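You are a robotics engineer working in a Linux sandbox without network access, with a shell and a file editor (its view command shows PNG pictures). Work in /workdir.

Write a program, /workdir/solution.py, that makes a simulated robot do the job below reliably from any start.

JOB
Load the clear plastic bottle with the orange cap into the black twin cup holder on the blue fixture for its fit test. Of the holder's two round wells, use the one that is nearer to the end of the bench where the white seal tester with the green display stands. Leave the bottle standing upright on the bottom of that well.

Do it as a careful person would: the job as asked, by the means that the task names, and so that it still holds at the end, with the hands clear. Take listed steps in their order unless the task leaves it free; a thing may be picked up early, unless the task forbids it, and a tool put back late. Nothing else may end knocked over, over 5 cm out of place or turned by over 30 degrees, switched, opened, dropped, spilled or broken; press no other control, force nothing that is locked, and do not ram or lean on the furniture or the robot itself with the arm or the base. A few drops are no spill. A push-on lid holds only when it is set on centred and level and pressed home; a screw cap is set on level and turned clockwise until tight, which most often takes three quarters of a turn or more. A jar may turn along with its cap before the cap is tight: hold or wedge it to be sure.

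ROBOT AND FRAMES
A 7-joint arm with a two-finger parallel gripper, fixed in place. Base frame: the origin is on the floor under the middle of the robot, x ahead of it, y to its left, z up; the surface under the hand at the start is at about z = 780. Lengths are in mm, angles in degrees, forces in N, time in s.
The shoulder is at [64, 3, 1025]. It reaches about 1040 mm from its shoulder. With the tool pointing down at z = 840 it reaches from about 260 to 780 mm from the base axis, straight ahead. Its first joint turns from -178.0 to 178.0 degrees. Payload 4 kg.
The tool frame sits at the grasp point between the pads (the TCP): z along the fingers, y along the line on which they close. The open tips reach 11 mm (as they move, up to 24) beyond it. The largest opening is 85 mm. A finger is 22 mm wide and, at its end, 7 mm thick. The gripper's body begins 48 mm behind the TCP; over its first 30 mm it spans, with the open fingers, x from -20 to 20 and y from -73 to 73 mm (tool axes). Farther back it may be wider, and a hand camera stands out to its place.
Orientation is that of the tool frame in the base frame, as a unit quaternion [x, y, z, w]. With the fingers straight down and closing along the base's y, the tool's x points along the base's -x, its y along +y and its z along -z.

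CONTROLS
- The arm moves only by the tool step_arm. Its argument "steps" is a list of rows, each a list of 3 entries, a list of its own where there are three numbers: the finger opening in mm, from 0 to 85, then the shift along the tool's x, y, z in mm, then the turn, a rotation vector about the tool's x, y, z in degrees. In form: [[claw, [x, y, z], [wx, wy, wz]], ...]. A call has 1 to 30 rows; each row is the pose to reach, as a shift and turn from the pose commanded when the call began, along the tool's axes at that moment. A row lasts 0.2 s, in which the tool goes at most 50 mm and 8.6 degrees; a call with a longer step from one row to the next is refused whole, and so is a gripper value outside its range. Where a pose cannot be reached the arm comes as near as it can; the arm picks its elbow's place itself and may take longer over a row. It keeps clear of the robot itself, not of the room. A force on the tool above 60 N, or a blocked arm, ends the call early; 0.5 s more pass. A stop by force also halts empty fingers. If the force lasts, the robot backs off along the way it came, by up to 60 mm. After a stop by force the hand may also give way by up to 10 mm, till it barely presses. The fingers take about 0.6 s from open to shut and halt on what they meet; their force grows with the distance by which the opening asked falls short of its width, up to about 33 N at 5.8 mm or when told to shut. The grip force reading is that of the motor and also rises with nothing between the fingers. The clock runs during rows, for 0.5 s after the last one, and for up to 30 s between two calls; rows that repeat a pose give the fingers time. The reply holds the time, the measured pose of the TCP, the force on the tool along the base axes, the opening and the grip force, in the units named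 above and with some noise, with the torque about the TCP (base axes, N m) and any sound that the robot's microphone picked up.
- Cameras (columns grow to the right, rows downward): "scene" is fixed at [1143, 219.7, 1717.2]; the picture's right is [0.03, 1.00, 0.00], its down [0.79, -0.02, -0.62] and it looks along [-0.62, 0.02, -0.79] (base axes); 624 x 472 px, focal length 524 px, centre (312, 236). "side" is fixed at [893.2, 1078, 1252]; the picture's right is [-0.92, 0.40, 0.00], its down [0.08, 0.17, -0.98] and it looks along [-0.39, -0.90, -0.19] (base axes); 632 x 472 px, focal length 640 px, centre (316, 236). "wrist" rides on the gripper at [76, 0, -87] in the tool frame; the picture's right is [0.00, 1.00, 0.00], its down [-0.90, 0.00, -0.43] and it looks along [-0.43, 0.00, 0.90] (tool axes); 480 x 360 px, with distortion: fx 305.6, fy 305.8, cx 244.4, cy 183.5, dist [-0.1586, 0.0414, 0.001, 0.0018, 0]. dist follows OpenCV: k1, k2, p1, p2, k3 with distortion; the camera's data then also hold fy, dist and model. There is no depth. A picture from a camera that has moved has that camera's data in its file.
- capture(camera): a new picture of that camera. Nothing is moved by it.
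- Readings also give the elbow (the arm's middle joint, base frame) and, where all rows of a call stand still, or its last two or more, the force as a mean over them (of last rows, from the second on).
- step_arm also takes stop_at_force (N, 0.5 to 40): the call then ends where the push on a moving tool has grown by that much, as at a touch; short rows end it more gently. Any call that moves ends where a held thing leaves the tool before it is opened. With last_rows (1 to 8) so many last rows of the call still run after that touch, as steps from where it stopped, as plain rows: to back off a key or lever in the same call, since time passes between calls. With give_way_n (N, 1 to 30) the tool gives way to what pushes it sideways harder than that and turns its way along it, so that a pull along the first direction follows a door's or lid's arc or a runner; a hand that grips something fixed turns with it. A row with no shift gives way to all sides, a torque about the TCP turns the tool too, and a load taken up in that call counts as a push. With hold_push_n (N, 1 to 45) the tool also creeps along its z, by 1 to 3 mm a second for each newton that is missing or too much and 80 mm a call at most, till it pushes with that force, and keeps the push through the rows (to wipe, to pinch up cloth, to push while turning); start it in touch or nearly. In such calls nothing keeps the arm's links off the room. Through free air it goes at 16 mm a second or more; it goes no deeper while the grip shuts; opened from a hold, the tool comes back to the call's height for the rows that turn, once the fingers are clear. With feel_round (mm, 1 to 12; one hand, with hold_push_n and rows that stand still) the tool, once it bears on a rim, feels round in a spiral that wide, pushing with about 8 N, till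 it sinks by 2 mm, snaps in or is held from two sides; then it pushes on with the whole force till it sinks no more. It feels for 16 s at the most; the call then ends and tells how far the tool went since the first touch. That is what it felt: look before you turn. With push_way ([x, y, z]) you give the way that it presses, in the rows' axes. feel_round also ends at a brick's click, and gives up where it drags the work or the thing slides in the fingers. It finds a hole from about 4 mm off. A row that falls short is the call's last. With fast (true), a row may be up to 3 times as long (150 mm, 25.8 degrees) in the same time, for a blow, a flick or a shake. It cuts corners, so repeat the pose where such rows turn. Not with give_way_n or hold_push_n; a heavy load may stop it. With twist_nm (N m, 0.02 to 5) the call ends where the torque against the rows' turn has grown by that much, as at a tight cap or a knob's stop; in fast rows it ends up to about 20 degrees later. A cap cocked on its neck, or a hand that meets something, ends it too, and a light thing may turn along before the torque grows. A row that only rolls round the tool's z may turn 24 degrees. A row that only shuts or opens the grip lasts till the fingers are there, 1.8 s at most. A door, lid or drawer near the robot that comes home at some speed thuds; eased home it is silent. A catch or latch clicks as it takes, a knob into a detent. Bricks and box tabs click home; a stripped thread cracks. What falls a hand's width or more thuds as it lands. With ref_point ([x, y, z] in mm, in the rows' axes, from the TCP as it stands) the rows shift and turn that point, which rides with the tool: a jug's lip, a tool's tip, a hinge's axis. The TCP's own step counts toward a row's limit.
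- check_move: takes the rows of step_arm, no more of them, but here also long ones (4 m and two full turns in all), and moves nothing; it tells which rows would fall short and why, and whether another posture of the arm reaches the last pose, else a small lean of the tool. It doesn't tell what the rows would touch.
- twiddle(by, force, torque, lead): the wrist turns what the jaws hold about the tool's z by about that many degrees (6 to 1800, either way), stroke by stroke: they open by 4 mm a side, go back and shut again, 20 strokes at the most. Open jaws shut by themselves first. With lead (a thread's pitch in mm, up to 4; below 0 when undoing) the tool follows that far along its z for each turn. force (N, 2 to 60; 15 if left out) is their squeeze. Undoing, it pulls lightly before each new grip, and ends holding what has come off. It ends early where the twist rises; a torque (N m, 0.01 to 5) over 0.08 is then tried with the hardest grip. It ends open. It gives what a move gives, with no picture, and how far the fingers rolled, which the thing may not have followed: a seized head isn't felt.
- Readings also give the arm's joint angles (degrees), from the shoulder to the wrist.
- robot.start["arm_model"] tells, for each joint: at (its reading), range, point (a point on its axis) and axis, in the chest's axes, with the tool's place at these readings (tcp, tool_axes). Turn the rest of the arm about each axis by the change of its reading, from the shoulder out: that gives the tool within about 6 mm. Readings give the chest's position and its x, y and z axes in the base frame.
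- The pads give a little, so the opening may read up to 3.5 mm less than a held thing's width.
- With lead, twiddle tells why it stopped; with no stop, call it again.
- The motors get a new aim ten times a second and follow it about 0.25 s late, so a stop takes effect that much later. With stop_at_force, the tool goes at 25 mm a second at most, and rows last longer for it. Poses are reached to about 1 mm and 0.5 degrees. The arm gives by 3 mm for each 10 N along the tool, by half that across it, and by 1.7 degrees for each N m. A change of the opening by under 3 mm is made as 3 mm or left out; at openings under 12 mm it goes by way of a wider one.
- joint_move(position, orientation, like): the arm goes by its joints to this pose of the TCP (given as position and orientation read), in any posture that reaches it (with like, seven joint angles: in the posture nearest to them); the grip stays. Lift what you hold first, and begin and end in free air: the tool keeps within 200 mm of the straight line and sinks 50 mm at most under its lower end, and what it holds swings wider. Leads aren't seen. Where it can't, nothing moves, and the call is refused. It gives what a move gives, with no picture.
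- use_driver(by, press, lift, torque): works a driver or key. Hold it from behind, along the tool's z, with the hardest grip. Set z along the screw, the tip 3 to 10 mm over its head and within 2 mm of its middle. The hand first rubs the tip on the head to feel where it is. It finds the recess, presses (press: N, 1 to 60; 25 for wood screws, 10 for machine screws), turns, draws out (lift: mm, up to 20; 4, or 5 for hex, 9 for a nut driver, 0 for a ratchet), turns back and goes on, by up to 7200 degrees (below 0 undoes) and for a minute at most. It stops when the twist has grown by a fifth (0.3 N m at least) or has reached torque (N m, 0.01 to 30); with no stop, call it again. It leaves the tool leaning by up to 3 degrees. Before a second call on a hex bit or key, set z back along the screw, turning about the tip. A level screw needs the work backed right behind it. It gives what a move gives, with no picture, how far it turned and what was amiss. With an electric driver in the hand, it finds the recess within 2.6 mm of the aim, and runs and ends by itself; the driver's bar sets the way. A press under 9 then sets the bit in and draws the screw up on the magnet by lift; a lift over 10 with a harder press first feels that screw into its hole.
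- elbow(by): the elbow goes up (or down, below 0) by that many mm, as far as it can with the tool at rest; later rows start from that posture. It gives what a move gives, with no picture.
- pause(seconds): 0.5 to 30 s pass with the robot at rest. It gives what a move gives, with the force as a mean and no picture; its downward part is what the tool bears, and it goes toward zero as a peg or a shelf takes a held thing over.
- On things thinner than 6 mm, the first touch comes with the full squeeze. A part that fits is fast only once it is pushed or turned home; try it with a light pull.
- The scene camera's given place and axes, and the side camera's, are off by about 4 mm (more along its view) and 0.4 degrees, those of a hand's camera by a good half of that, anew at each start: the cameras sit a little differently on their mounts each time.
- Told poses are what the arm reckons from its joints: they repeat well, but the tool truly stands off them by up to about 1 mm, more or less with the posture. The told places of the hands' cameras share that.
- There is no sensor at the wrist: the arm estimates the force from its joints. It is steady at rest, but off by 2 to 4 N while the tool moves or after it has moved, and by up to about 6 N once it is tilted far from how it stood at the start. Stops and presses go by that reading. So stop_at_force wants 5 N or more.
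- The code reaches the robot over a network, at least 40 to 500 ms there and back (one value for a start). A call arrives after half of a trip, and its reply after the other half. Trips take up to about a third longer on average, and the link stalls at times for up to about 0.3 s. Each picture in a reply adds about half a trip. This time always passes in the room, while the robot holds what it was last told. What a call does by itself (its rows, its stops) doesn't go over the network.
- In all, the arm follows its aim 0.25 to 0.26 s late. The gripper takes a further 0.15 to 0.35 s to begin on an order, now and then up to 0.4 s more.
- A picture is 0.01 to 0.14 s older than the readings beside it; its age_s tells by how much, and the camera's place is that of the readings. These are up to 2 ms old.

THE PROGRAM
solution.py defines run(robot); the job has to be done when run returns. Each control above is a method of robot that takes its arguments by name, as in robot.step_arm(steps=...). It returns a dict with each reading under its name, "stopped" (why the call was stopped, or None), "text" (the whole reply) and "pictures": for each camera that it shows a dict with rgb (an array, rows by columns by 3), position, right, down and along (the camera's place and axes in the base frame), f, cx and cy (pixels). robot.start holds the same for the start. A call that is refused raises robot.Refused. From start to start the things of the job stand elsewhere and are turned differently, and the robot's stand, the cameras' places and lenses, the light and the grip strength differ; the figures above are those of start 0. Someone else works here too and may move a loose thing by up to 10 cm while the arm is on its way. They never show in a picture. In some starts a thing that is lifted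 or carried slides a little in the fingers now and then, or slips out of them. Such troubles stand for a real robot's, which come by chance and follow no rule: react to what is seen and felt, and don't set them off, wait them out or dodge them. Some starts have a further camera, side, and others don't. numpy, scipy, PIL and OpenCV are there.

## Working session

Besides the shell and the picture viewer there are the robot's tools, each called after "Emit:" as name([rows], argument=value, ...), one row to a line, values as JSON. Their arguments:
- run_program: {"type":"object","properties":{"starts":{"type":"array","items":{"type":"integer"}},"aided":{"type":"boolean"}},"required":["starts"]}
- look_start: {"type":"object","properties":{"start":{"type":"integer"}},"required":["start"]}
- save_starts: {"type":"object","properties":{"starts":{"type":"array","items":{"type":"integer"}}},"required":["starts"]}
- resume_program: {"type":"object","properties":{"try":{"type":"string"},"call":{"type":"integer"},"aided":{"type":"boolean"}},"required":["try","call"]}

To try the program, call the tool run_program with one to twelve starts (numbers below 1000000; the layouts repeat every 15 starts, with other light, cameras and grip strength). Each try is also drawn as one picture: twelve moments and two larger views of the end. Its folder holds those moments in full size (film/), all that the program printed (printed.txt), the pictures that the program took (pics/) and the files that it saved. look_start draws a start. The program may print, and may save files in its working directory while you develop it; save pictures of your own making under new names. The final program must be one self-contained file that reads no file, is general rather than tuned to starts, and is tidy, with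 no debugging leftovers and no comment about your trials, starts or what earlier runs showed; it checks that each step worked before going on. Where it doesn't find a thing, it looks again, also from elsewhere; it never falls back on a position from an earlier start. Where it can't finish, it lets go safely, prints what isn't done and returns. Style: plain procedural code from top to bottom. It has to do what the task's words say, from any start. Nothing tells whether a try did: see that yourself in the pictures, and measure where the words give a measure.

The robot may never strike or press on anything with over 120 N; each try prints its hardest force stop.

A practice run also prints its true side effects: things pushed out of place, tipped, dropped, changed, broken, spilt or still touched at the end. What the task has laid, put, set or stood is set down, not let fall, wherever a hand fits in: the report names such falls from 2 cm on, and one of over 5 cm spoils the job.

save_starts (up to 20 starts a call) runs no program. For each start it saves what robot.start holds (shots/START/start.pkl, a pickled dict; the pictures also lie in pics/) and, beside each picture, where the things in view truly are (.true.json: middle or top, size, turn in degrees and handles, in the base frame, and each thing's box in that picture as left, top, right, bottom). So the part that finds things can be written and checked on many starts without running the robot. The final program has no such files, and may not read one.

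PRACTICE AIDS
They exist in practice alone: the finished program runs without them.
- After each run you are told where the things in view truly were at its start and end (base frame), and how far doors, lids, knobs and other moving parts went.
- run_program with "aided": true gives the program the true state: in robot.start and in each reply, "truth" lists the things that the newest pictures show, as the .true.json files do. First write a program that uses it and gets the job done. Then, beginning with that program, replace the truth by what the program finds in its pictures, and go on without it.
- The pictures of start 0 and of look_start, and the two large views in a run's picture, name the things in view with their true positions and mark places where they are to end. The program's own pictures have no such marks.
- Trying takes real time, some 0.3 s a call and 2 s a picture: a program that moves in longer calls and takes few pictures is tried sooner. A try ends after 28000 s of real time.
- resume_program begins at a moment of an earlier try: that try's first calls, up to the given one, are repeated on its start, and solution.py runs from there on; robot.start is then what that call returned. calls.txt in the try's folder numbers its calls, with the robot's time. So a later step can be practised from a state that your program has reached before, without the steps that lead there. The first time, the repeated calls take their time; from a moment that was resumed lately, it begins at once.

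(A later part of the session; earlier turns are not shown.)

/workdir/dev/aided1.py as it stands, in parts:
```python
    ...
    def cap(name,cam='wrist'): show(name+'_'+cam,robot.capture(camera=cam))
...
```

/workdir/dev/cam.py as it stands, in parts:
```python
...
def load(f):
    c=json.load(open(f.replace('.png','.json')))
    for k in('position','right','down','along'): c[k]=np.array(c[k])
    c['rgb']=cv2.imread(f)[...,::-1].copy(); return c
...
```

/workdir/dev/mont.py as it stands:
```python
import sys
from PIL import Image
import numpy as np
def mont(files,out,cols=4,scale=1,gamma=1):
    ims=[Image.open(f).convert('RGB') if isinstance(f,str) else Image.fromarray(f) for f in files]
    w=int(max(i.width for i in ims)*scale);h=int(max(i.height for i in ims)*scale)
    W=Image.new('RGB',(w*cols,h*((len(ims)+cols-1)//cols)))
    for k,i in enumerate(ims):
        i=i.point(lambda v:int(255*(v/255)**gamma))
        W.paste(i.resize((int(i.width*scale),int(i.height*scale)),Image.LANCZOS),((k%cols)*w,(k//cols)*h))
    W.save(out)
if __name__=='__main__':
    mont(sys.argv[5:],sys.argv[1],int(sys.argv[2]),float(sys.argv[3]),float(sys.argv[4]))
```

```bash
cd /workdir; mkdir -p src; cat > src/a_head.py <<'E'
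"""Stand the orange-capped bottle in the well of the twin cup holder that is nearer to the seal tester.

Lengths are in mm and angles in degrees, in the robot's base frame. The holder stands too high and too
far out for a hand that points down, so the bottle is held by its cap with the hand slanting forward.
"""
from types import SimpleNamespace

import cv2
import numpy as np
from scipy import ndimage, optimize
from scipy.spatial.transform import Rotation

UP = np.array([0.0, 0.0, 1.0])
NOMINAL_BENCH = 780.0

# The bottle. Its place is given by the middle of its cap and by its axis, from foot to cap.
CAP_RADIUS = 20.9
CAP_HEIGHT = 20.0
CAP_ABOVE_FOOT = 184.0
BODY_RADIUS = 36.5

# The holder, and a cylinder round its middle that holds the fixture's posts and levers.
WELL_RADIUS = 43.0
WELL_SPACING = 99.0
WELL_DEPTH = 78.0
RIM_ABOVE_BENCH = 234.0
FIXTURE_RADIUS = 225.0
FIXTURE_ABOVE_RIM = 35.0

DISPLAY_ABOVE_BENCH = 50.0

E
cat > src/b_vision.py <<'E'

# ---------------------------------------------------------------- geometry and cameras

def unit(v):
    return v / np.linalg.norm(v, axis=-1, keepdims=True)


def level(azimuth):
    """The level unit vector of this azimuth."""
    return np.array([np.cos(np.radians(azimuth)), np.sin(np.radians(azimuth)), 0.0])


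def azimuth_of(v):
    return np.degrees(np.arctan2(v[1], v[0]))


def circle(count):
    angles = np.linspace(0, 2 * np.pi, count, endpoint=False)
    return np.column_stack([np.cos(angles), np.sin(angles)])


def pinhole(picture, points):
    """Where points lie in an ideal camera of focal length 1, and their depths."""
    offset = points - picture["position"]
    depth = offset @ picture["along"]
    across = np.stack([offset @ picture["right"], offset @ picture["down"]], -1)
    return across / np.maximum(depth, 1.0)[..., None], depth


def lens(picture):
    focal = np.array([picture["f"], picture.get("fy", picture["f"])])
    return focal, np.array([picture["cx"], picture["cy"]]), np.array(picture.get("dist", np.zeros(5)), float)


def project(picture, points):
    """The pixels of points; those behind the camera or far out of its view land off the picture."""
    ideal, depth = pinhole(picture, points)
    focal, centre, (k1, k2, p1, p2, k3) = lens(picture)
    x, y = ideal[..., 0], ideal[..., 1]
    r = x * x + y * y
    gain = 1 + k1 * r + k2 * r ** 2 + k3 * r ** 3
    bent = np.stack([x * gain + 2 * p1 * x * y + p2 * (r + 2 * x * x),
                     y * gain + 2 * p2 * x * y + p1 * (r + 2 * y * y)], -1)
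    return np.where(((depth > 1) & (r < 2))[..., None], bent * focal + centre, -1000.0)


def undistort(picture, pixels):
    focal, centre, dist = lens(picture)
    bent = ((np.reshape(pixels, (-1, 2)) - centre) / focal)[:, None]
    until = (cv2.TERM_CRITERIA_COUNT, 20, 0)
    return cv2.undistortPointsIter(bent, np.eye(3), dist, None, None, until)[:, 0]


def ray(picture, ideal):
    return unit(ideal[0] * picture["right"] + ideal[1] * picture["down"] + picture["along"])


def at_height(origin, direction, z):
    return origin + direction * (z - origin[2]) / min(direction[2], -0.01)


def sample(image, pixels, outside=0.0):
    return ndimage.map_coordinates(image, [pixels[..., 1], pixels[..., 0]], order=1, cval=outside)


def channels(picture, blur=0.8):
    """Red, green and blue, and the brightness of the light things in the picture."""
    rgb = cv2.GaussianBlur(picture["rgb"].astype(np.float32), (0, 0), blur)
    return rgb[..., 0], rgb[..., 1], rgb[..., 2], float(np.percentile(rgb[..., 1], 90))


def blobs(mask, least):
    """The connected patches of a mask that have at least so many pixels."""
    count, labels, stats, _ = cv2.connectedComponentsWithStats(mask.astype(np.uint8))
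    return [labels == i for i in range(1, count) if stats[i, cv2.CC_STAT_AREA] >= least]


def plane_grid(xs, ys, z):
    x, y = np.meshgrid(xs, ys, indexing="ij")
    return np.stack([x, y, np.full(x.shape, z)], -1)


# ---------------------------------------------------------------- seeing the holder

def rough_holder(picture, bench):
    """A black patch at the holder's height with blue under it, or None."""
    red, green, blue, light = channels(picture)
    is_blue = (blue > 1.6 * red + 8) & (blue > 1.3 * green)
    is_black = (np.maximum(red, blue) < 0.3 * light) & ~is_blue
    grid = plane_grid(np.arange(150, 1150, 10.0), np.arange(-900, 900, 10.0), bench + RIM_ABOVE_BENCH)
    black = ndimage.gaussian_filter(sample(is_black.astype(float), project(picture, grid)), 5)
    posts = ndimage.gaussian_filter(sample(is_blue.astype(float), project(picture, grid - 100 * UP)), 12)
    score = black * np.minimum(posts / 0.05, 1)
    best = np.unravel_index(score.argmax(), score.shape)
    return grid[best] if score[best] > 0.35 else None


def black_shades(picture):
    """The picture with its dark shades stretched, and how far each pixel counts as part of a black thing."""
    red, green, blue, light = channels(picture, 1.0)
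    grey = (red + green + blue) * 60 / light
    black = ndimage.minimum_filter((grey < 75) & (blue < red + 15), 5)
    return np.sqrt(grey + 2), black.astype(float)


def well_pair(place):
    """The middles of the two rims for a holder at x, y, z and azimuth."""
    return [place[:3] + side * level(place[3]) * WELL_SPACING / 2 for side in (-1, 1)]


def search_wells(picture, near):
    """The holder's x, y, z and azimuth from the best pair of dark rings round a rough place."""
    shade, black = black_shades(picture)
    step, span = 2.0, np.arange(-200, 201, 2.0)
    reach = np.arange(-25, 26) * step
    dx, dy = np.meshgrid(reach, reach, indexing="ij")
    radius = np.hypot(dx, dy) + 1e-6
    ring = np.exp(-0.5 * ((radius - WELL_RADIUS) / 2.0) ** 2)
    ring /= ring.sum()
    best_score, best_place = -np.inf, None
    for rise in np.arange(-45, 46, 15.0):
        grid = plane_grid(near[0] + span, near[1] + span, near[2] + rise)
        pixels = project(picture, grid)
        gx, gy = np.gradient(ndimage.gaussian_filter(sample(shade, pixels), 0.8))
        weight = ndimage.minimum_filter(sample(black, pixels), 3) / (np.hypot(gx, gy) + 0.15)
        rings = (cv2.filter2D(gx * weight, -1, ring * dx / radius)
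                 + cv2.filter2D(gy * weight, -1, ring * dy / radius))
        for azimuth in range(0, 180, 3):
            half = np.round(level(azimuth)[:2] * WELL_SPACING / 2 / step).astype(int)
            one, other = np.roll(rings, half, (0, 1)), np.roll(rings, -half, (0, 1))
            pair = one + other + np.minimum(one, other)
            top = np.unravel_index(pair.argmax(), pair.shape)
            if pair[top] > best_score:
                best_score, best_place = pair[top], np.append(grid[top], azimuth)
    return best_place


def fit_wells(pictures, place):
    """Fit both rims to all pictures. Gives the holder's place and the contrast of its fainter rim."""
    shades = [black_shades(picture) for picture in pictures]
    outward = np.column_stack([circle(90), np.zeros(90)])

    def contrasts(trial, gap):
        rims = np.array(well_pair(trial))[:, None]
        total = np.zeros(2)
        for picture, (shade, black) in zip(pictures, shades):
            outer = project(picture, rims + outward * (WELL_RADIUS + gap))
            inner = project(picture, rims + outward * (WELL_RADIUS - gap))
            total += (np.tanh(sample(shade, outer) - sample(shade, inner)) * sample(black, outer)).mean(1)
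        return total / len(pictures)

    for gap in (4.0, 1.5):
        simplex = np.vstack([place, place + gap * np.eye(4)])
        place = optimize.minimize(lambda trial: -contrasts(trial, gap).sum(), place, method="Nelder-Mead",
                                  options={"initial_simplex": simplex, "xatol": 0.05, "fatol": 1e-4}).x
    return place, contrasts(place, 2.5).min()


# ---------------------------------------------------------------- seeing the seal tester

def see_display(picture, bench):
    """Where the tester's display is, a bright green strip beside a white housing, or None."""
    red, green, blue, light = channels(picture)
    excess = green - np.maximum(red, blue)
    white = (np.minimum(red, blue) > 0.7 * green) & (np.abs(red - green) < 0.2 * green) & (green > 0.75 * light)
    is_green = ndimage.binary_closing((excess > 0.1 * light) & (excess > 0.15 * green))
    for blob in blobs(is_green, 15):
        rows, columns = np.nonzero(blob)
        narrow, long = np.sqrt(np.linalg.eigvalsh(np.cov(columns, rows)) + 0.1)
        around = ndimage.distance_transform_edt(~blob) < 12
        if long > 2 * narrow and np.percentile(green[blob], 90) > 0.6 * light and white[around].mean() > 0.1:
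            direction = ray(picture, undistort(picture, [columns.mean(), rows.mean()])[0])
            place = at_height(picture["position"], direction, bench + DISPLAY_ABOVE_BENCH)
            if np.hypot(place[0], place[1]) < 2500:
                return place
    return None


# ---------------------------------------------------------------- seeing the bottle

def orange_outlines(picture):
    """The outline of each orange patch, as points of the ideal camera."""
    red, green, blue, _ = channels(picture, 0.7)
    chroma = red - blue
    orange = (chroma > 0.55 * red + 8) & (green > 0.3 * red) & (green < 0.64 * red)
    spokes, across = circle(48), np.linspace(-3, 3, 25)
    outlines = []
    for blob in blobs(ndimage.binary_fill_holes(ndimage.binary_closing(orange)), 40):
        middle = np.array(ndimage.center_of_mass(blob))[::-1]
        along = np.arange(0, 2 * np.sqrt(blob.sum()), 0.5)
        inside = sample(blob.astype(float), middle + spokes[:, None] * along[:, None]) > 0.5
        radii = (inside * along).max(1)
        profile = sample(chroma, middle + spokes[:, None] * (radii[:, None] + across)[..., None], np.nan)
        high, low = profile[:, :3].mean(1), profile[:, -3:].mean(1)
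        sharp = np.isfinite(profile).all(1) & (high > low + 12)
        if sharp.sum() >= 24:
            share = ((profile[sharp] - low[sharp, None]) / (high - low)[sharp, None]).clip(0, 1).mean(1)
            edge = radii[sharp] + across[0] + share * (across[-1] - across[0])
            outlines.append(undistort(picture, middle + spokes[sharp] * edge[:, None]))
    return outlines


def cap_misfit(picture, outline, cap, axis):
    """How many pixels each point of an outline lies outside the silhouette of a cap at this place."""
    first = unit(np.cross(axis, [0.6, 0.7, 0.3]))
    ring = CAP_RADIUS * circle(32) @ np.array([first, np.cross(axis, first)])
    corners, _ = pinhole(picture, cap + np.vstack([ring + axis * CAP_HEIGHT / 2, ring - axis * CAP_HEIGHT / 2]))
    normals = circle(90).T
    return picture["f"] * (outline @ normals - (corners @ normals).max(0)).max(1)


def fit_cap(sightings, cap, axis, height=None):
    """Fit the cap's middle to pairs of picture and outline, at a known height if one is given.

    Also gives the mean misfit in mm.
    """
    def middle(free):
        return free if height is None else np.append(free, height)

    def misfit(free):
        return np.concatenate([cap_misfit(picture, outline, middle(free), axis) / picture["f"]
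                               * np.linalg.norm(cap - picture["position"]) for picture, outline in sightings])

    fit = optimize.least_squares(misfit, cap if height is None else cap[:2], loss="soft_l1", f_scale=0.4,
                                 x_scale=10.0, max_nfev=40)
    return middle(fit.x), np.abs(fit.fun).mean()


def see_caps(picture, axis=UP):
    """All that may be the cap in a picture, as (middle, misfit in mm, outline), placed by its size."""
    found = []
    for outline in orange_outlines(picture):
        middle = outline.mean(0)
        size = np.linalg.norm(outline - middle, axis=1).mean()
        guess = picture["position"] + ray(picture, middle) * CAP_RADIUS / size
        found.append((*fit_cap([(picture, outline)], guess, axis), outline))
    return found

E
cat src/a_head.py src/b_vision.py > dev/vis.py; cat > /tmp/t.py <<'E'
import sys,glob,pickle,json,time;sys.path.insert(0,'/workdir/dev')
from vis import *
np.set_printoptions(precision=1,suppress=True,linewidth=200)
wells={0:(820,112),1:(820,62),2:(820,112),3:(870,12),4:(820,62),5:(820,62),6:(820,62),7:(820,62),8:(820,62),9:(820,12),10:(820,62),11:(820,62),12:(820,112)}
for i in [0,1,2,4,5,6,7,8,9,10,11,12]:
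    D=dict(pickle.load(open(f'runs/005_start{i}/log.pkl','rb')))
    P=lambda n:D[n+'_wrist']['pictures']['wrist']
    S=pickle.load(open(f'shots/{i}/start.pkl','rb'));W=np.array([*wells[i],1014.])
    t=time.time();g=rough_holder(S['pictures']['scene'],780);g2=rough_holder(P('survey'),780)
    a=search_wells(P('survey'),g);a,c1=fit_wells([P('survey')],a)
    b,c=fit_wells([P('near'),P('near2'),P('near3')],a)
    e=lambda a:max(well_pair(a),key=lambda w:w[1])-W
    T=[see_display(P(n),780) for n in('left','left2','right','survey','near3')]
    print(i,g-W,g2-W,e(a),round(c1,2),e(b),round(c,2),[None if x is None else (x-W)[:2].round().astype(int).tolist() for x in T],round(time.time()-t,1))
E
python3 /tmp/t.py
```

```text
0 [-20. -52.   0.] [-20. -52.   0.] [ 1.9 -0.2 -2.8] 0.74 [-0.9 -0.9  0.1] 0.74 [None, [-80, 1099], None, None, None] 0.5
1 [-10. -52.   0.] [-10. -52.   0.] [ 4.5  0.3 -0.2] 0.71 [ 2.1 -0.   1.7] 0.74 [[-76, 1219], [-72, 1110], None, None, None] 0.7
2 [-10. -52.   0.] [-10. -52.   0.] [2.1 1.6 0.7] 0.72 [-0.4  0.8  4.3] 0.72 [[-87, 1196], [-81, 1109], None, None, None] 0.9
4 [-20. -52.   0.] [-20. -52.   0.] [  3.    0.3 -11.3] 0.68 [-1.1 -0.4 -5.4] 0.71 [None, [-86, 1194], None, None, None] 0.6
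5 [150. -92.   0.] [-10. -52.   0.] [-0.9  0.4  1.3] 0.72 [-3.2  0.3  2.6] 0.76 [[-83, 1239], [-81, 1199], None, None, None] 0.9
6 [-20. -42.   0.] [-10. -52.   0.] [ 0.3  2.  -0.1] 0.73 [-1.4  1.9  1.2] 0.79 [[-86, 1245], [-82, 1207], None, None, None] 0.5
7 [-20. -72.   0.] [-10. -52.   0.] [ 0.1 -0.5  1.6] 0.73 [-1.5 -0.6  3.1] 0.79 [[-81, 1238], [-76, 1200], None, None, None] 0.7
8 [-10. -52.   0.] [-10. -52.   0.] [ 4.5  0.9 -5. ] 0.67 [ 2.5  1.2 -1.5] 0.68 [[-89, 1251], [-87, 1090], None, None, None] 0.7
9 [-20. -52.   0.] [-10. -52.   0.] [ 1.9  0.8 -3.1] 0.74 [-0.4  0.4 -0.9] 0.73 [[-82, 1240], [-79, 1208], None, None, None] 0.7
10 [-20. -62.   0.] [-10. -52.   0.] [0.5 1.4 3.1] 0.73 [-1.1  1.2  3.9] 0.77 [[-82, 1211], [-79, 1201], None, None, None] 0.7
11 [-10. -42.   0.] [-10. -52.   0.] [ 2.7  1.9 -0. ] 0.78 [1.3 1.2 1.7] 0.77 [[-82, 1245], [-78, 1203], None, None, None] 0.7
12 [-20. -52.   0.] [-20. -52.   0.] [-1.8 -0.3  1.9] 0.74 [-3.1 -0.3  2.6] 0.77 [None, [-81, 1100], None, None, None] 0.4
```

```bash
cd /workdir; cat > /tmp/t.py <<'E'
import sys,glob,pickle,json,time;sys.path.insert(0,'/workdir/dev')
from vis import *
np.set_printoptions(precision=1,suppress=True,linewidth=200)
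E={}
for i in [0,1,2,4,5,6,7,8,9,10,11,12]:
    L=pickle.load(open(f'runs/005_start{i}/log.pkl','rb'));o=[]
    for n,r in L:
        if 'position' in r: r0=r
        if n in('pre_wrist','pre2_wrist','at_wrist','shut_wrist','over_wrist','open_wrist','off_wrist'):
            T={t['name']:t for t in r['truth']};B=np.array(T['bottle cap']['centre'])-[0,0,1]
            c=r['pictures']['wrist'];F=see_caps(c)
            cap,m,_=min(F,key=lambda f:np.linalg.norm(f[0]-B))
            h=unit(c['along']*[1,1,0]);e=cap-B;e=np.array([e@h,e@np.cross(UP,h),e[2]])
            E.setdefault(n,[]).append([*e,m,len(F)])
for n in E: 
    a=np.array(E[n]);print(n,'mean',a.mean(0).round(2).tolist(),'sd',a.std(0).round(2).tolist(),'vs pre2 sd',(a-np.array(E['pre2_wrist']))[:,:3].std(0),'max misfit',a[:,3].max().round(2))
print(np.array(E['pre2_wrist'])[:,:3].T)
for i in range(35):
    S=pickle.load(open(f'shots/{i}/start.pkl','rb'))
    B=np.array([t for t in json.load(open(f'shots/{i}/pics/000_scene.true.json'))['things'] if t['name']=='plastic bottle'][0]['centre'])+[0,0,89]
    o=[]
    for cam,c in S['pictures'].items():
        for cap,m,ol in see_caps(c):
            if 740<cap[2]<1300 and np.hypot(*cap[:2])<1100:
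                d=np.linalg.norm(cap-B);s=at_height(c['position'],unit(cap-c['position']),964)
                o.append(f'{cam[:2]} {d:.0f}/{np.linalg.norm(s-B):.0f} m{m:.1f}' if d<70 else f'!!{cam} {cap.round()} m{m:.1f}')
    print(i,' | '.join(o),end=' ;; ' if i%2==0 else '\n')
    if i<15: rough=[]
E
python3 /tmp/t.py
```

```text
pre_wrist mean [6.55, 1.08, -11.58, 0.86, 2.58] sd [5.94, 0.96, 7.98, 0.26, 0.76] vs pre2 sd [3.2 0.3 4.4] max misfit 1.31
pre2_wrist mean [3.23, 0.81, -5.9, 0.74, 2.58] sd [4.01, 1.02, 4.93, 0.3, 0.49] vs pre2 sd [0. 0. 0.] max misfit 1.27
at_wrist mean [1.86, 0.45, -4.73, 0.65, 2.5] sd [3.11, 1.08, 3.42, 0.08, 0.5] vs pre2 sd [2.3 0.3 2.9] max misfit 0.81
shut_wrist mean [2.48, 0.29, -5.27, 0.7, 2.5] sd [3.18, 1.13, 3.65, 0.09, 0.5] vs pre2 sd [2.2 0.5 2.7] max misfit 0.82
over_wrist mean [1.07, 0.25, -4.08, 0.39, 2.0] sd [3.1, 1.24, 3.66, 0.16, 0.0] vs pre2 sd [1.9 0.6 2.5] max misfit 0.65
open_wrist mean [0.1, 0.4, -2.4, 0.16, 2.0] sd [2.47, 1.08, 2.97, 0.05, 0.0] vs pre2 sd [2.4 0.6 3.2] max misfit 0.27
off_wrist mean [0.75, 0.86, -2.53, 0.18, 2.0] sd [2.44, 1.06, 3.08, 0.02, 0.0] vs pre2 sd [2.2 0.6 2.8] max misfit 0.22
[[  0.7   7.    4.4  11.8  -1.4   1.9  -2.6   7.1   3.    5.    3.7  -1.5]
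 [ -0.7   0.1   1.8  -0.4   1.    2.1   0.1   2.7   0.3   1.7   1.    0.1]
 [ -5.8  -6.6  -4.3 -20.9  -1.9  -3.4  -2.9  -8.   -4.8  -7.3  -3.3  -1.8]]
0 sc 62/14 m0.7 | si 13/4 m0.6 ;; 1 sc 49/11 m0.5 | si 18/11 m0.3
2 sc 43/15 m0.7 | !!side [ 509.  289. 1139.] m8.5 | si 16/8 m0.4 ;; 3 sc 25/2 m0.5 | wr 8/2 m0.3 | si 13/7 m0.6
4 sc 31/2 m0.4 | !!wrist [471.  67. 852.] m5.2 | si 59/12 m0.6 ;; 5 sc 16/4 m0.2 | si 12/6 m0.4
6 sc 37/7 m0.9 | wr 9/1 m0.4 | si 9/4 m0.7 ;; 7 sc 38/13 m0.5 | wr 6/3 m0.2 | si 5/3 m0.3
8 sc 6/7 m0.4 ;; 9 sc 9/9 m0.5 | si 15/8 m0.5
10 sc 39/11 m0.5 | wr 4/2 m0.2 | !!side [ 283.  668. 1171.] m9.5 | si 20/7 m0.5 ;; 11 sc 34/3 m0.5 | si 3/3 m0.5
12 sc 9/7 m0.5 | wr 43/4 m0.8 | si 18/5 m0.6 ;; 13 sc 47/10 m0.5 | wr 11/3 m0.2 | !!side [  -0.  471. 1282.] m7.7 | !!side [  16.  937. 1069.] m5.2 | !!side [-213.  837. 1068.] m7.4 | !!side [248. 660. 794.] m2.9
14 sc 39/6 m0.4 | wr 7/2 m0.2 | !!side [ 122.  839. 1121.] m9.6 | !!side [ 304.  965. 1119.] m7.0 | !!side [ -64. 1080.  840.] m10.9 | si 8/10 m0.6 ;; 15 sc 19/3 m0.3 | si 13/7 m0.7
16 sc 14/5 m0.6 | wr 9/1 m0.2 | si 36/18 m0.7 ;; 17 !!scene [   1. 1054.  970.] m10.3 | !!scene [276. 355. 915.] m0.8 | wr 7/2 m0.4 | si 20/17 m0.6
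18 sc 29/5 m0.5 | si 16/1 m0.5 ;; 19 !!scene [ 283.  702. 1186.] m10.6 | sc 42/8 m0.7 | wr 11/3 m0.2 | !!side [ 369.  553. 1174.] m5.6 | si 7/6 m0.5
20 sc 64/7 m0.4 | !!side [ 247.  667. 1198.] m6.9 | si 5/3 m0.5 ;; 21 sc 36/6 m0.4 | wr 7/3 m0.5 | si 9/7 m0.4
22 sc 16/17 m0.5 | wr 13/5 m0.2 | !!side [ -49.  496. 1295.] m7.4 | !!side [  -9.  928. 1082.] m4.8 | !!side [   6.  417. 1127.] m10.5 ;; 23 sc 38/10 m0.5 | si 13/37 m1.3
24 sc 24/2 m0.4 | si 8/9 m0.3 ;; 25 sc 6/7 m0.5 | wr 11/0 m0.3 | !!side [ -28.  942. 1117.] m5.3 | !!side [-222.  917. 1107.] m7.2 | !!side [-153.  764.  908.] m9.7 | !!side [269. 758. 752.] m4.6
26 sc 54/3 m0.5 | si 7/17 m0.6 ;; 27 sc 25/6 m0.5 | si 59/17 m0.5
28 sc 56/6 m0.4 | wr 14/4 m0.3 | si 5/5 m0.5 ;; 29 !!scene [315. 403. 795.] m0.6 | wr 5/2 m0.3 | si 45/2 m0.6
30 sc 22/4 m0.4 | wr 29/3 m0.6 | si 15/35 m0.8 ;; 31 sc 19/13 m0.6 | !!side [ 911.   80. 1290.] m9.9 | !!side [ 852.  115. 1213.] m10.4 | si 13/5 m0.6
32 sc 38/9 m0.6 | wr 13/2 m0.6 | si 13/5 m0.6 ;; 33 sc 65/5 m0.3 | wr 24/3 m0.4 | si 4/6 m0.7
34 sc 48/5 m0.5 | si 5/9 m0.5 ;; 
```

```bash
cd /workdir; cat > /tmp/t2.py <<'E'
import sys,glob,pickle,json,time;sys.path.insert(0,'/workdir/dev')
from vis import *
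from mont import mont
out=[]
for i,n in [(4,'pre2'),(1,'pre2'),(8,'pre2'),(8,'at'),(4,'shut'),(8,'over')]:
    r=dict(pickle.load(open(f'runs/005_start{i}/log.pkl','rb')))[n+'_wrist'];c=r['pictures']['wrist']
    B=np.array([t for t in r['truth'] if t['name']=='bottle cap'][0]['centre'])
    cap,m,ol=min(see_caps(c),key=lambda f:np.linalg.norm(f[0]-B))
    px=project(c,c['position']+100*(ol[:,:1]*c['right']+ol[:,1:]*c['down']+c['along']))
    u=px.mean(0).astype(int);R=50 if n=='pre2' else 75;k=400/2/R
    im=cv2.resize(c['rgb'][u[1]-R:u[1]+R,u[0]-R:u[0]+R],(400,400),interpolation=cv2.INTER_CUBIC)
    for p in px: cv2.circle(im,tuple(((p-u+R+.5)*k).astype(int)),2,(0,255,0),-1)
    out.append(im)
    if n=='pre2': print(c['rgb'][u[1]+14:u[1]+50:4,u[0]-3:u[0]+3].mean(1).round().astype(int).tolist())
mont(out,'/tmp/a.png',3)
E
python3 /tmp/t2.py
```

```text
[[217, 123, 59], [216, 122, 60], [215, 122, 60], [209, 118, 55], [166, 89, 32], [87, 47, 25], [100, 62, 40], [101, 67, 53], [98, 68, 60]]
[[155, 83, 38], [155, 83, 38], [155, 83, 38], [155, 82, 39], [152, 81, 38], [109, 53, 15], [55, 26, 10], [58, 30, 15], [61, 35, 21]]
[[195, 101, 42], [196, 101, 43], [194, 100, 44], [188, 99, 46], [76, 35, 12], [72, 40, 23], [77, 42, 25], [80, 44, 26], [101, 82, 75]]
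```

View /tmp/a.png

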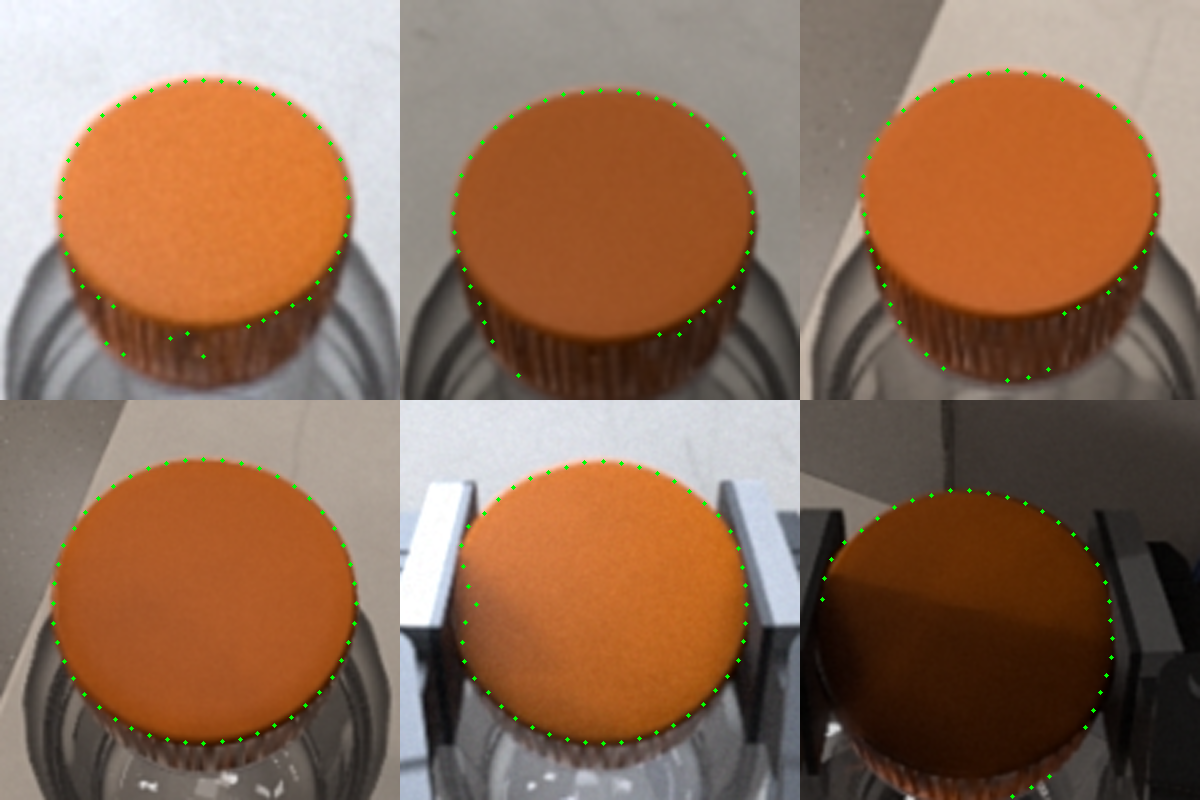

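```bash
cd /workdir; python3 - <<'E'
s=open('src/b_vision.py').read()
a=s.index('def cap_misfit');b=s.index('def fit_cap')
s=s[:a]+'''def cap_misfit(picture, outline, cap, axis):
    """How far each point of an outline is off for a cap at this place, in the ideal camera.

    The shaded side of the cap may not look orange, so the outline may run anywhere between the edge of
    the cap's top and its whole silhouette.
    """
    first = unit(np.cross(axis, [0.6, 0.7, 0.3]))
    ring = CAP_RADIUS * circle(32) @ np.array([first, np.cross(axis, first)])
    normals = circle(90).T
    top, base = [(pinhole(picture, cap + ring + side * axis * CAP_HEIGHT / 2)[0] @ normals).max(0)
                 for side in (1, -1)]
    beyond_top = (outline @ normals - top).max(1)
    beyond_all = (outline @ normals - np.maximum(top, base)).max(1)
    return 0.96 * (np.maximum(beyond_all, 0) + np.minimum(beyond_top, 0)) + 0.04 * beyond_all


'''+s[b:]
s=s.replace('''cap_misfit(picture, outline, middle(free), axis) / picture["f"]
                               * np''','''cap_misfit(picture, outline, middle(free), axis)
                               * np''')
s=s.replace('(chroma > 0.55 * red + 8) & (green > 0.3 * red) & (green < 0.64 * red)','(chroma > 0.48 * red + 6) & (green > 0.3 * red) & (green < 0.68 * red)')
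s=s.replace('loss="soft_l1", f_scale=0.4','loss="soft_l1", f_scale=0.2')
open('src/b_vision.py','w').write(s)
E
cat src/a_head.py src/b_vision.py > dev/vis.py; cp /tmp/t.py dev/test_cap.py; python3 dev/test_cap.py | head -10;  python3 dev/test_cap.py | tail -n +11 | tr '|;' '\n\n' | python3 -c "
import sys,re,numpy as np
G={};bad=[]
for l in sys.stdin:
    m=re.search(r'(sc|si|wr) (\d+)/(\d+) m([\d.]+)',l)
    if m: G.setdefault(m[1],[]).append([float(x) for x in m.groups()[1:]])
    elif '!!' in l and float(l.split(' m')[-1])<4: bad.append(l.strip())
for k,v in G.items(): print(k,len(v),np.mean(v,0).round(1),np.max(v,0))
print(bad)"
```

```text
pre_wrist mean [0.88, 0.83, -3.33, 0.07, 3.17] sd [2.74, 0.95, 3.29, 0.02, 0.55] vs pre2 sd [0.3 0.2 0.5] max misfit 0.12
pre2_wrist mean [0.18, 0.6, -2.13, 0.06, 3.17] sd [2.72, 1.0, 3.0, 0.02, 0.55] vs pre2 sd [0. 0. 0.] max misfit 0.1
at_wrist mean [-0.17, 0.44, -1.87, 0.08, 3.08] sd [2.55, 0.99, 2.83, 0.01, 0.76] vs pre2 sd [0.3 0.2 0.4] max misfit 0.09
shut_wrist mean [0.16, 0.35, -1.99, 0.18, 3.25] sd [2.61, 1.04, 2.92, 0.03, 0.83] vs pre2 sd [0.4 0.4 0.4] max misfit 0.22
over_wrist mean [-0.13, 0.31, -2.23, 0.19, 2.0] sd [2.53, 1.21, 3.06, 0.02, 0.0] vs pre2 sd [0.6 0.6 0.7] max misfit 0.22
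open_wrist mean [-0.35, 0.44, -1.68, 0.07, 2.0] sd [2.38, 1.07, 2.84, 0.01, 0.0] vs pre2 sd [0.6 0.6 0.8] max misfit 0.1
off_wrist mean [-0.36, 0.79, -1.03, 0.09, 2.0] sd [2.36, 1.07, 2.92, 0.02, 0.0] vs pre2 sd [0.6 0.7 0.7] max misfit 0.13
[[ -0.7   3.1   0.3   3.1  -3.3  -0.3  -4.    4.8   1.9  -1.2   1.8  -3.4]
 [ -0.8  -0.1   1.5  -0.9   0.9   1.8   0.    2.6   0.3   1.1   0.8  -0.1]
 [ -3.9  -1.9   0.6 -10.    0.6  -0.7  -1.1  -5.3  -3.4   0.   -0.9   0.6]]
sc 34 [18.1  7.1  0.1] [47.  17.   0.3]
si 30 [35.3  9.   0.2] [67.  34.   1.2]
wr 19 [5.1 2.5 0.3] [20.   5.   3.5]
['!!side [137. 375. 885.] m2.4', '!!side [ 486.  413. 1226.] m1.0', '!!side [ 496. -407. 1293.] m1.6', '!!side [ 463. -370. 1246.] m2.0', '!!side [ 459. -224. 1265.] m0.9', '!!side [ 799.   94. 1184.] m1.2', '!!side [ 417.  -83. 1181.] m0.7', '!!side [ 464. -380. 1215.] m2.1', '!!side [ 493. -344. 1163.] m0.8', '!!side [368. 266. 919.] m1.6', '!!side [ 487.  653. 1160.] m3.9', '!!side [ 667.   74. 1078.] m1.3', '!!side [ 456.  440. 1284.] m0.7', '!!side [ 661.  131. 1256.] m0.3', '!!side [ 376. -349. 1272.] m1.1', '!!side [ 190.  350. 1143.] m0.4', '!!side [ 54. 750. 902.] m3.8', '!!side [120. 554. 781.] m3.3', '!!side [ 389.  455. 1019.] m0.3', '!!side [ 713. -105. 1254.] m0.7', '!!side [ 117.  526. 1171.] m1.4', '!!side [ 273.   54. 1025.] m1.6', '!!side [256. 774. 849.] m2.8', '29 !!scene [384. 367. 885.] m0.1', '!!side [ 120. 1073. 1101.] m0.6', '!!side [339. 903. 951.] m1.9']
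```

```bash
cd /workdir; cat > /tmp/t2.py <<'E'
import sys,glob,pickle,json,time;sys.path.insert(0,'/workdir/dev')
from vis import *
from mont import mont
out=[]
for i in [4,7]:
    L=pickle.load(open(f'runs/005_start{i}/log.pkl','rb'));ims=[]
    for n,r in L:
        if 'position' in r: r0=r
        if n.endswith('_wrist') and r0['grip_width']>84: ims.append(r['pictures']['wrist']['rgb'].astype(float));c=r['pictures']['wrist'];rr=r0
    m=np.mean(ims,0);R=Rotation.from_quat(rr['orientation']).as_matrix();p=np.array(rr['position'])
    print(R.T@(c['position']-p),R.T@c['along'])
    im=cv2.resize((255*(m/m.max())**.7).astype(np.uint8)[210:360,70:420],None,fx=4,fy=4,interpolation=cv2.INTER_CUBIC)
    for s in(-1,1):
        for x in(-11,11):
            for z in(11,-26.5):
                for y in (42.5,):
                    u=project(c,p+R@[x,s*y,z]);cv2.circle(im,tuple(((u-[70,210]+.5)*4).astype(int)),3,(0,255,0),-1)
    out.append(im)
mont(out,'/tmp/a.png',1)
E
python3 /tmp/t2.py
```

```text
[ 75.79277029  -0.70809259 -86.67568619] [-0.42910191 -0.00104743  0.90320161]
[ 75.50308053   0.2858395  -86.74383625] [-0.43139071 -0.00161572  0.90219126]
```

View /tmp/a.png

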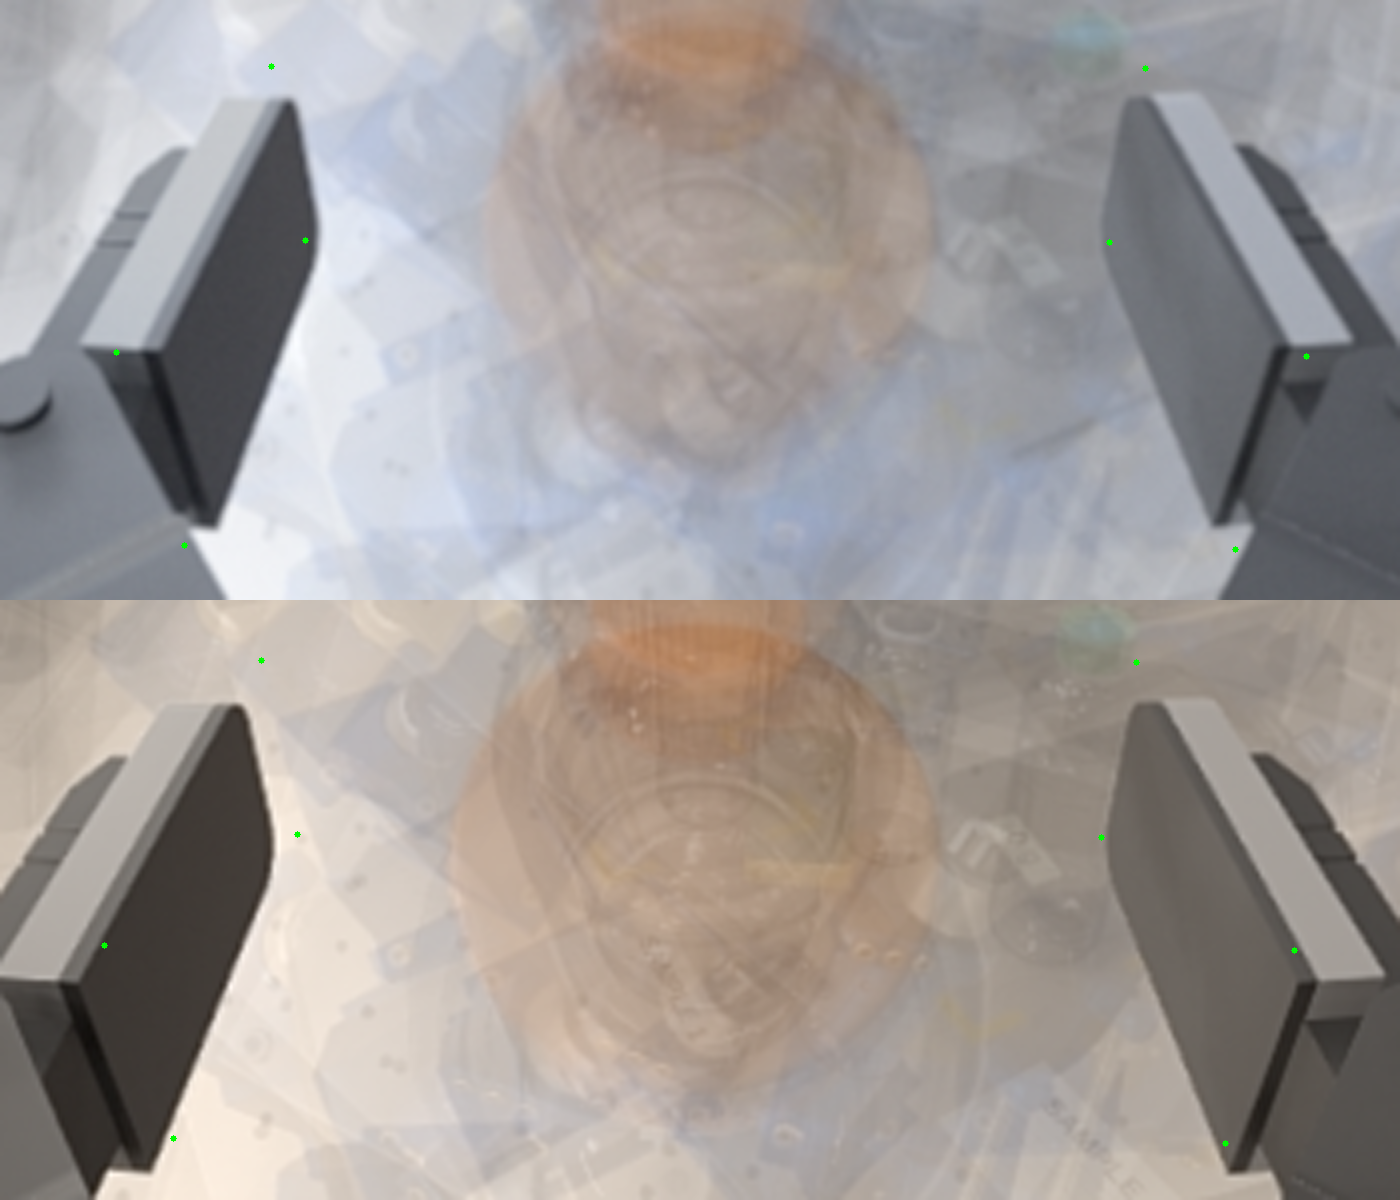

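```bash
cd /workdir; cat > /tmp/add.py <<'E'
def camera_offset(pictures, tool_position, tool_axes):
    """How far the hand camera sits off its told place, along its own axes, from the open fingers.

    The fingers stand still in all the pictures while the room behind them blurs in their mean. The tool's
    pose is that of the first picture.
    """
    camera = pictures[0]
    grey = np.log(ndimage.gaussian_filter(np.mean([p["rgb"] for p in pictures], axis=(0, 3)), 0.7) + 10)
    tip = [([x, 0, PAD_TIP], [0, 0, 1]) for x in np.linspace(-6, 7, 20)]
    flank = [([-PAD_HALF_WIDTH, 0, z], [-1, 0, 0]) for z in np.linspace(-22, 0, 20)]
    edge = np.array([np.add(point, [0, side * OPEN / 2, 0]) for side in (-1, 1) for point, _ in tip + flank])
    outward = np.array([normal for _, normal in tip + flank] * 2)

    def contrast(offset, gap):
        shift = (offset @ camera_axes(camera))[..., None, :]
        outer, inner = [sample(grey, project(camera, tool_position + (edge + side * gap * outward) @ tool_axes.T - shift))
                        for side in (1, -1)]
        steps = np.tanh(outer - inner).reshape(*offset.shape[:-1], 4, -1).mean(-1)
        return np.sqrt(np.maximum(steps, 0)).mean(-1)

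    trials = np.mgrid[-8:9:1.0, -8:9:1.0, -16:17:1.0].reshape(3, -1).T
    offset = trials[contrast(trials, 1.2).argmax()]
    fit = optimize.minimize(lambda trial: -contrast(trial, 0.7), offset, method="Nelder-Mead",
                            options={"initial_simplex": np.vstack([offset, offset + 0.7 * np.eye(3)]), "xatol": 0.03})
    return fit.x, -fit.fun


def camera_axes(picture):
    return np.array([picture["right"], picture["down"], picture["along"]])
E
cat > /tmp/t2.py <<'E'
import sys,glob,pickle,json,time;sys.path.insert(0,'/workdir/dev')
from vis import *
np.set_printoptions(precision=1,suppress=True,linewidth=200)
PAD_TIP=float(sys.argv[1]);PAD_HALF_WIDTH=float(sys.argv[2]);OPEN=85
exec(open('/tmp/add.py').read())
E=[]
for i in [0,1,2,4,5,6,7,8,9,10,11,12]:
    L=pickle.load(open(f'runs/005_start{i}/log.pkl','rb'));D=dict(L);S=pickle.load(open(f'shots/{i}/start.pkl','rb'))
    P=lambda n:D[n+'_wrist']['pictures']['wrist']
    R=Rotation.from_quat(S['orientation']).as_matrix()
    o,q=camera_offset([S['pictures']['wrist']]+[P(n) for n in('survey','left2','pre')],np.array(S['position']),R)
    o2,q2=camera_offset([S['pictures']['wrist']],np.array(S['position']),R)
    row=[]
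    for n in('pre2','off'):
        c=dict(P(n));c['position']=c['position']+o@camera_axes(c)
        B=np.array([t for t in D[n+'_wrist']['truth'] if t['name']=='bottle cap'][0]['centre'])-[0,0,1]
        cap=min(see_caps(c),key=lambda f:np.linalg.norm(f[0]-B))[0]
        h=unit(c['along']*[1,1,0]);e=cap-B;row+=[e@h,e@np.cross(UP,h),e[2]]
    V=[dict(P(n)) for n in('near','near2','near3')]
    for c in V: c['position']=c['position']+o@camera_axes(c)
    W=np.array([t for t in D['near2_wrist']['truth'] if 'well' in t['name']][0]['top'])+[0,0,78]
    b,_=fit_wells(V,np.r_[W+[6,-49,0],97.]);row+=list(max(well_pair(b),key=lambda w:w[1])-W)
    E.append(row)
    if len(sys.argv)>3: print(i,o,round(q,2),o2-o,round(q2,2),np.array(row))
print(np.mean(E,0),np.std(E,0))
E
python3 /tmp/t2.py 8 11 v;
```

```text
0 [-0.4  0.5 -2.3] 0.7 [-0.2 -0.1 -0.1] 0.67 [-2.4 -0.3 -2.2 -3.1 -0.8 -0.4 -2.1 -0.3  1.7]
1 [ 0.4  3.3 -3. ] 0.69 [ 0.  -0.3 -0.6] 0.64 [-1.4 -0.4 -1.3 -1.9  0.4  0.1 -1.8 -0.2  2.2]
2 [1.3 3.3 1.4] 0.68 [-0.   0.1 -0. ] 0.61 [-1.6  0.1 -2.5 -2.4 -0.1 -0.6 -3.  -0.3  1.4]
4 [-1.3 -0.2 -7.9] 0.65 [0.  0.5 0.3] 0.51 [-1.2  0.5 -3.4 -2.1  1.9 -1.6 -3.2  1.   0.3]
5 [0.8 0.7 1.6] 0.69 [ 2.1 -2.  -6. ] 0.53 [-3.   0.1 -1.1 -3.6 -0.5 -0.2 -3.4 -0.4  1.1]
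6 [ 1.3  1.8 -0.5] 0.73 [-0.2 -0.2  0.3] 0.54 [-2.   0.5 -1.3 -3.3  1.  -0.4 -3.2  0.7  0.6]
7 [1.6 0.4 0.3] 0.75 [-1.5 -1.2 -4.1] 0.55 [-4.1 -1.5 -1.6 -3.1 -1.7  0.3 -1.9 -2.2  2.5]
8 [ 0.5  3.6 -6. ] 0.7 [-0.1 -0.  -0. ] 0.65 [-1.5  2.1 -2.4 -2.9  1.6 -2.  -2.5  1.   1.2]
9 [-0.9  1.8 -3.7] 0.68 [ 1.1 -1.6 -3.2] 0.57 [-1.6  1.1 -1.4 -2.7  1.4 -0.7 -3.2  1.5  1.5]
10 [0.7 1.9 1.1] 0.75 [-0.1  0.1  0.1] 0.67 [-2.1  0.4 -1.9 -2.   0.6 -0.8 -2.5  0.7  2.1]
11 [ 1.3  2.7 -2.8] 0.77 [-0.1  0.  -0.1] 0.68 [-2.  -0.5 -0.2 -2.3  1.   0.  -2.   0.1  2.3]
12 [-0.9 -0.4  1.1] 0.76 [-0.1 -0.  -0. ] 0.74 [-2.5  0.9 -0.1 -2.7  0.4 -0.  -2.4  0.6  2.2]
[-2.1  0.2 -1.6 -2.7  0.4 -0.5 -2.6  0.2  1.6] [0.8 0.9 0.9 0.5 1.  0.7 0.6 0.9 0.7]
```

```bash
cd /workdir; python3 /tmp/t2.py 9.7 9.3; python3 /tmp/t2.py 10 9.6; python3 - <<'E'
import pickle,numpy as np
D=dict(pickle.load(open('/workdir/runs/005_start12/log.pkl','rb')))
print(D['down']['text']); print(D['shut']['text'][-200:]); print([k for k in D['down']], D['b_scene']['text'][:200])
E
```

```text
[ 0.2  0.3 -1.  -0.3  0.4  0.1 -0.3  0.   2.1] [0.7 0.9 0.9 0.5 1.  0.7 0.5 0.9 0.7]
[ 0.3  0.3 -1.4 -0.2  0.4 -0.3 -0.3  0.   1.7] [0.8 0.9 0.9 0.5 1.  0.7 0.6 0.9 0.7]
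time: 83.1
position: [820.0, 111.1, 1121.2]
orientation: [0.842, 0.198, 0.489, -0.112]
force: [1.2, 3.3, 5.1]
torque: [-0.73, 0.75, -0.27]
grip_width: 40.7
grasp_force: 34.3
joint angles: [1.4, 32.0, 3.9, 77.9, -65.4, 27.9, 75.8]
elbow: [283.1, 0.1, 1380.9]
joints allow a turn about the tool's z of: [250.0, -200.0]
chest position: [-0.1, 0.1, 1024.8]
chest axes: [[1.0, 0.0, 0.0], [0.0, 1.0, 0.0], [0.0, 0.0, 1.0]]
stopped in row 28: the force on the tool changed by as much as was asked; the commanded pose now lies on the row's line, as far along as the tool got
73.6, 155.5]
elbow: [244.0, -24.1, 1402.0]
joints allow a turn about the tool's z of: [360.0, -20.0]
chest position: [-0.1, 0.1, 1024.8]
chest axes: [[1.0, 0.0, 0.0], [0.0, 1.0, 0.0], [0.0, 0.0, 1.0]]
['stopped', 'text', 'time', 'position', 'orientation', 'force', 'torque', 'grip_width', 'grasp_force', 'joint angles', 'elbow', "joints allow a turn about the tool's z of", 'chest position', 'chest axes', 'stopped in row 28', 'truth', 'pictures'] taken
```

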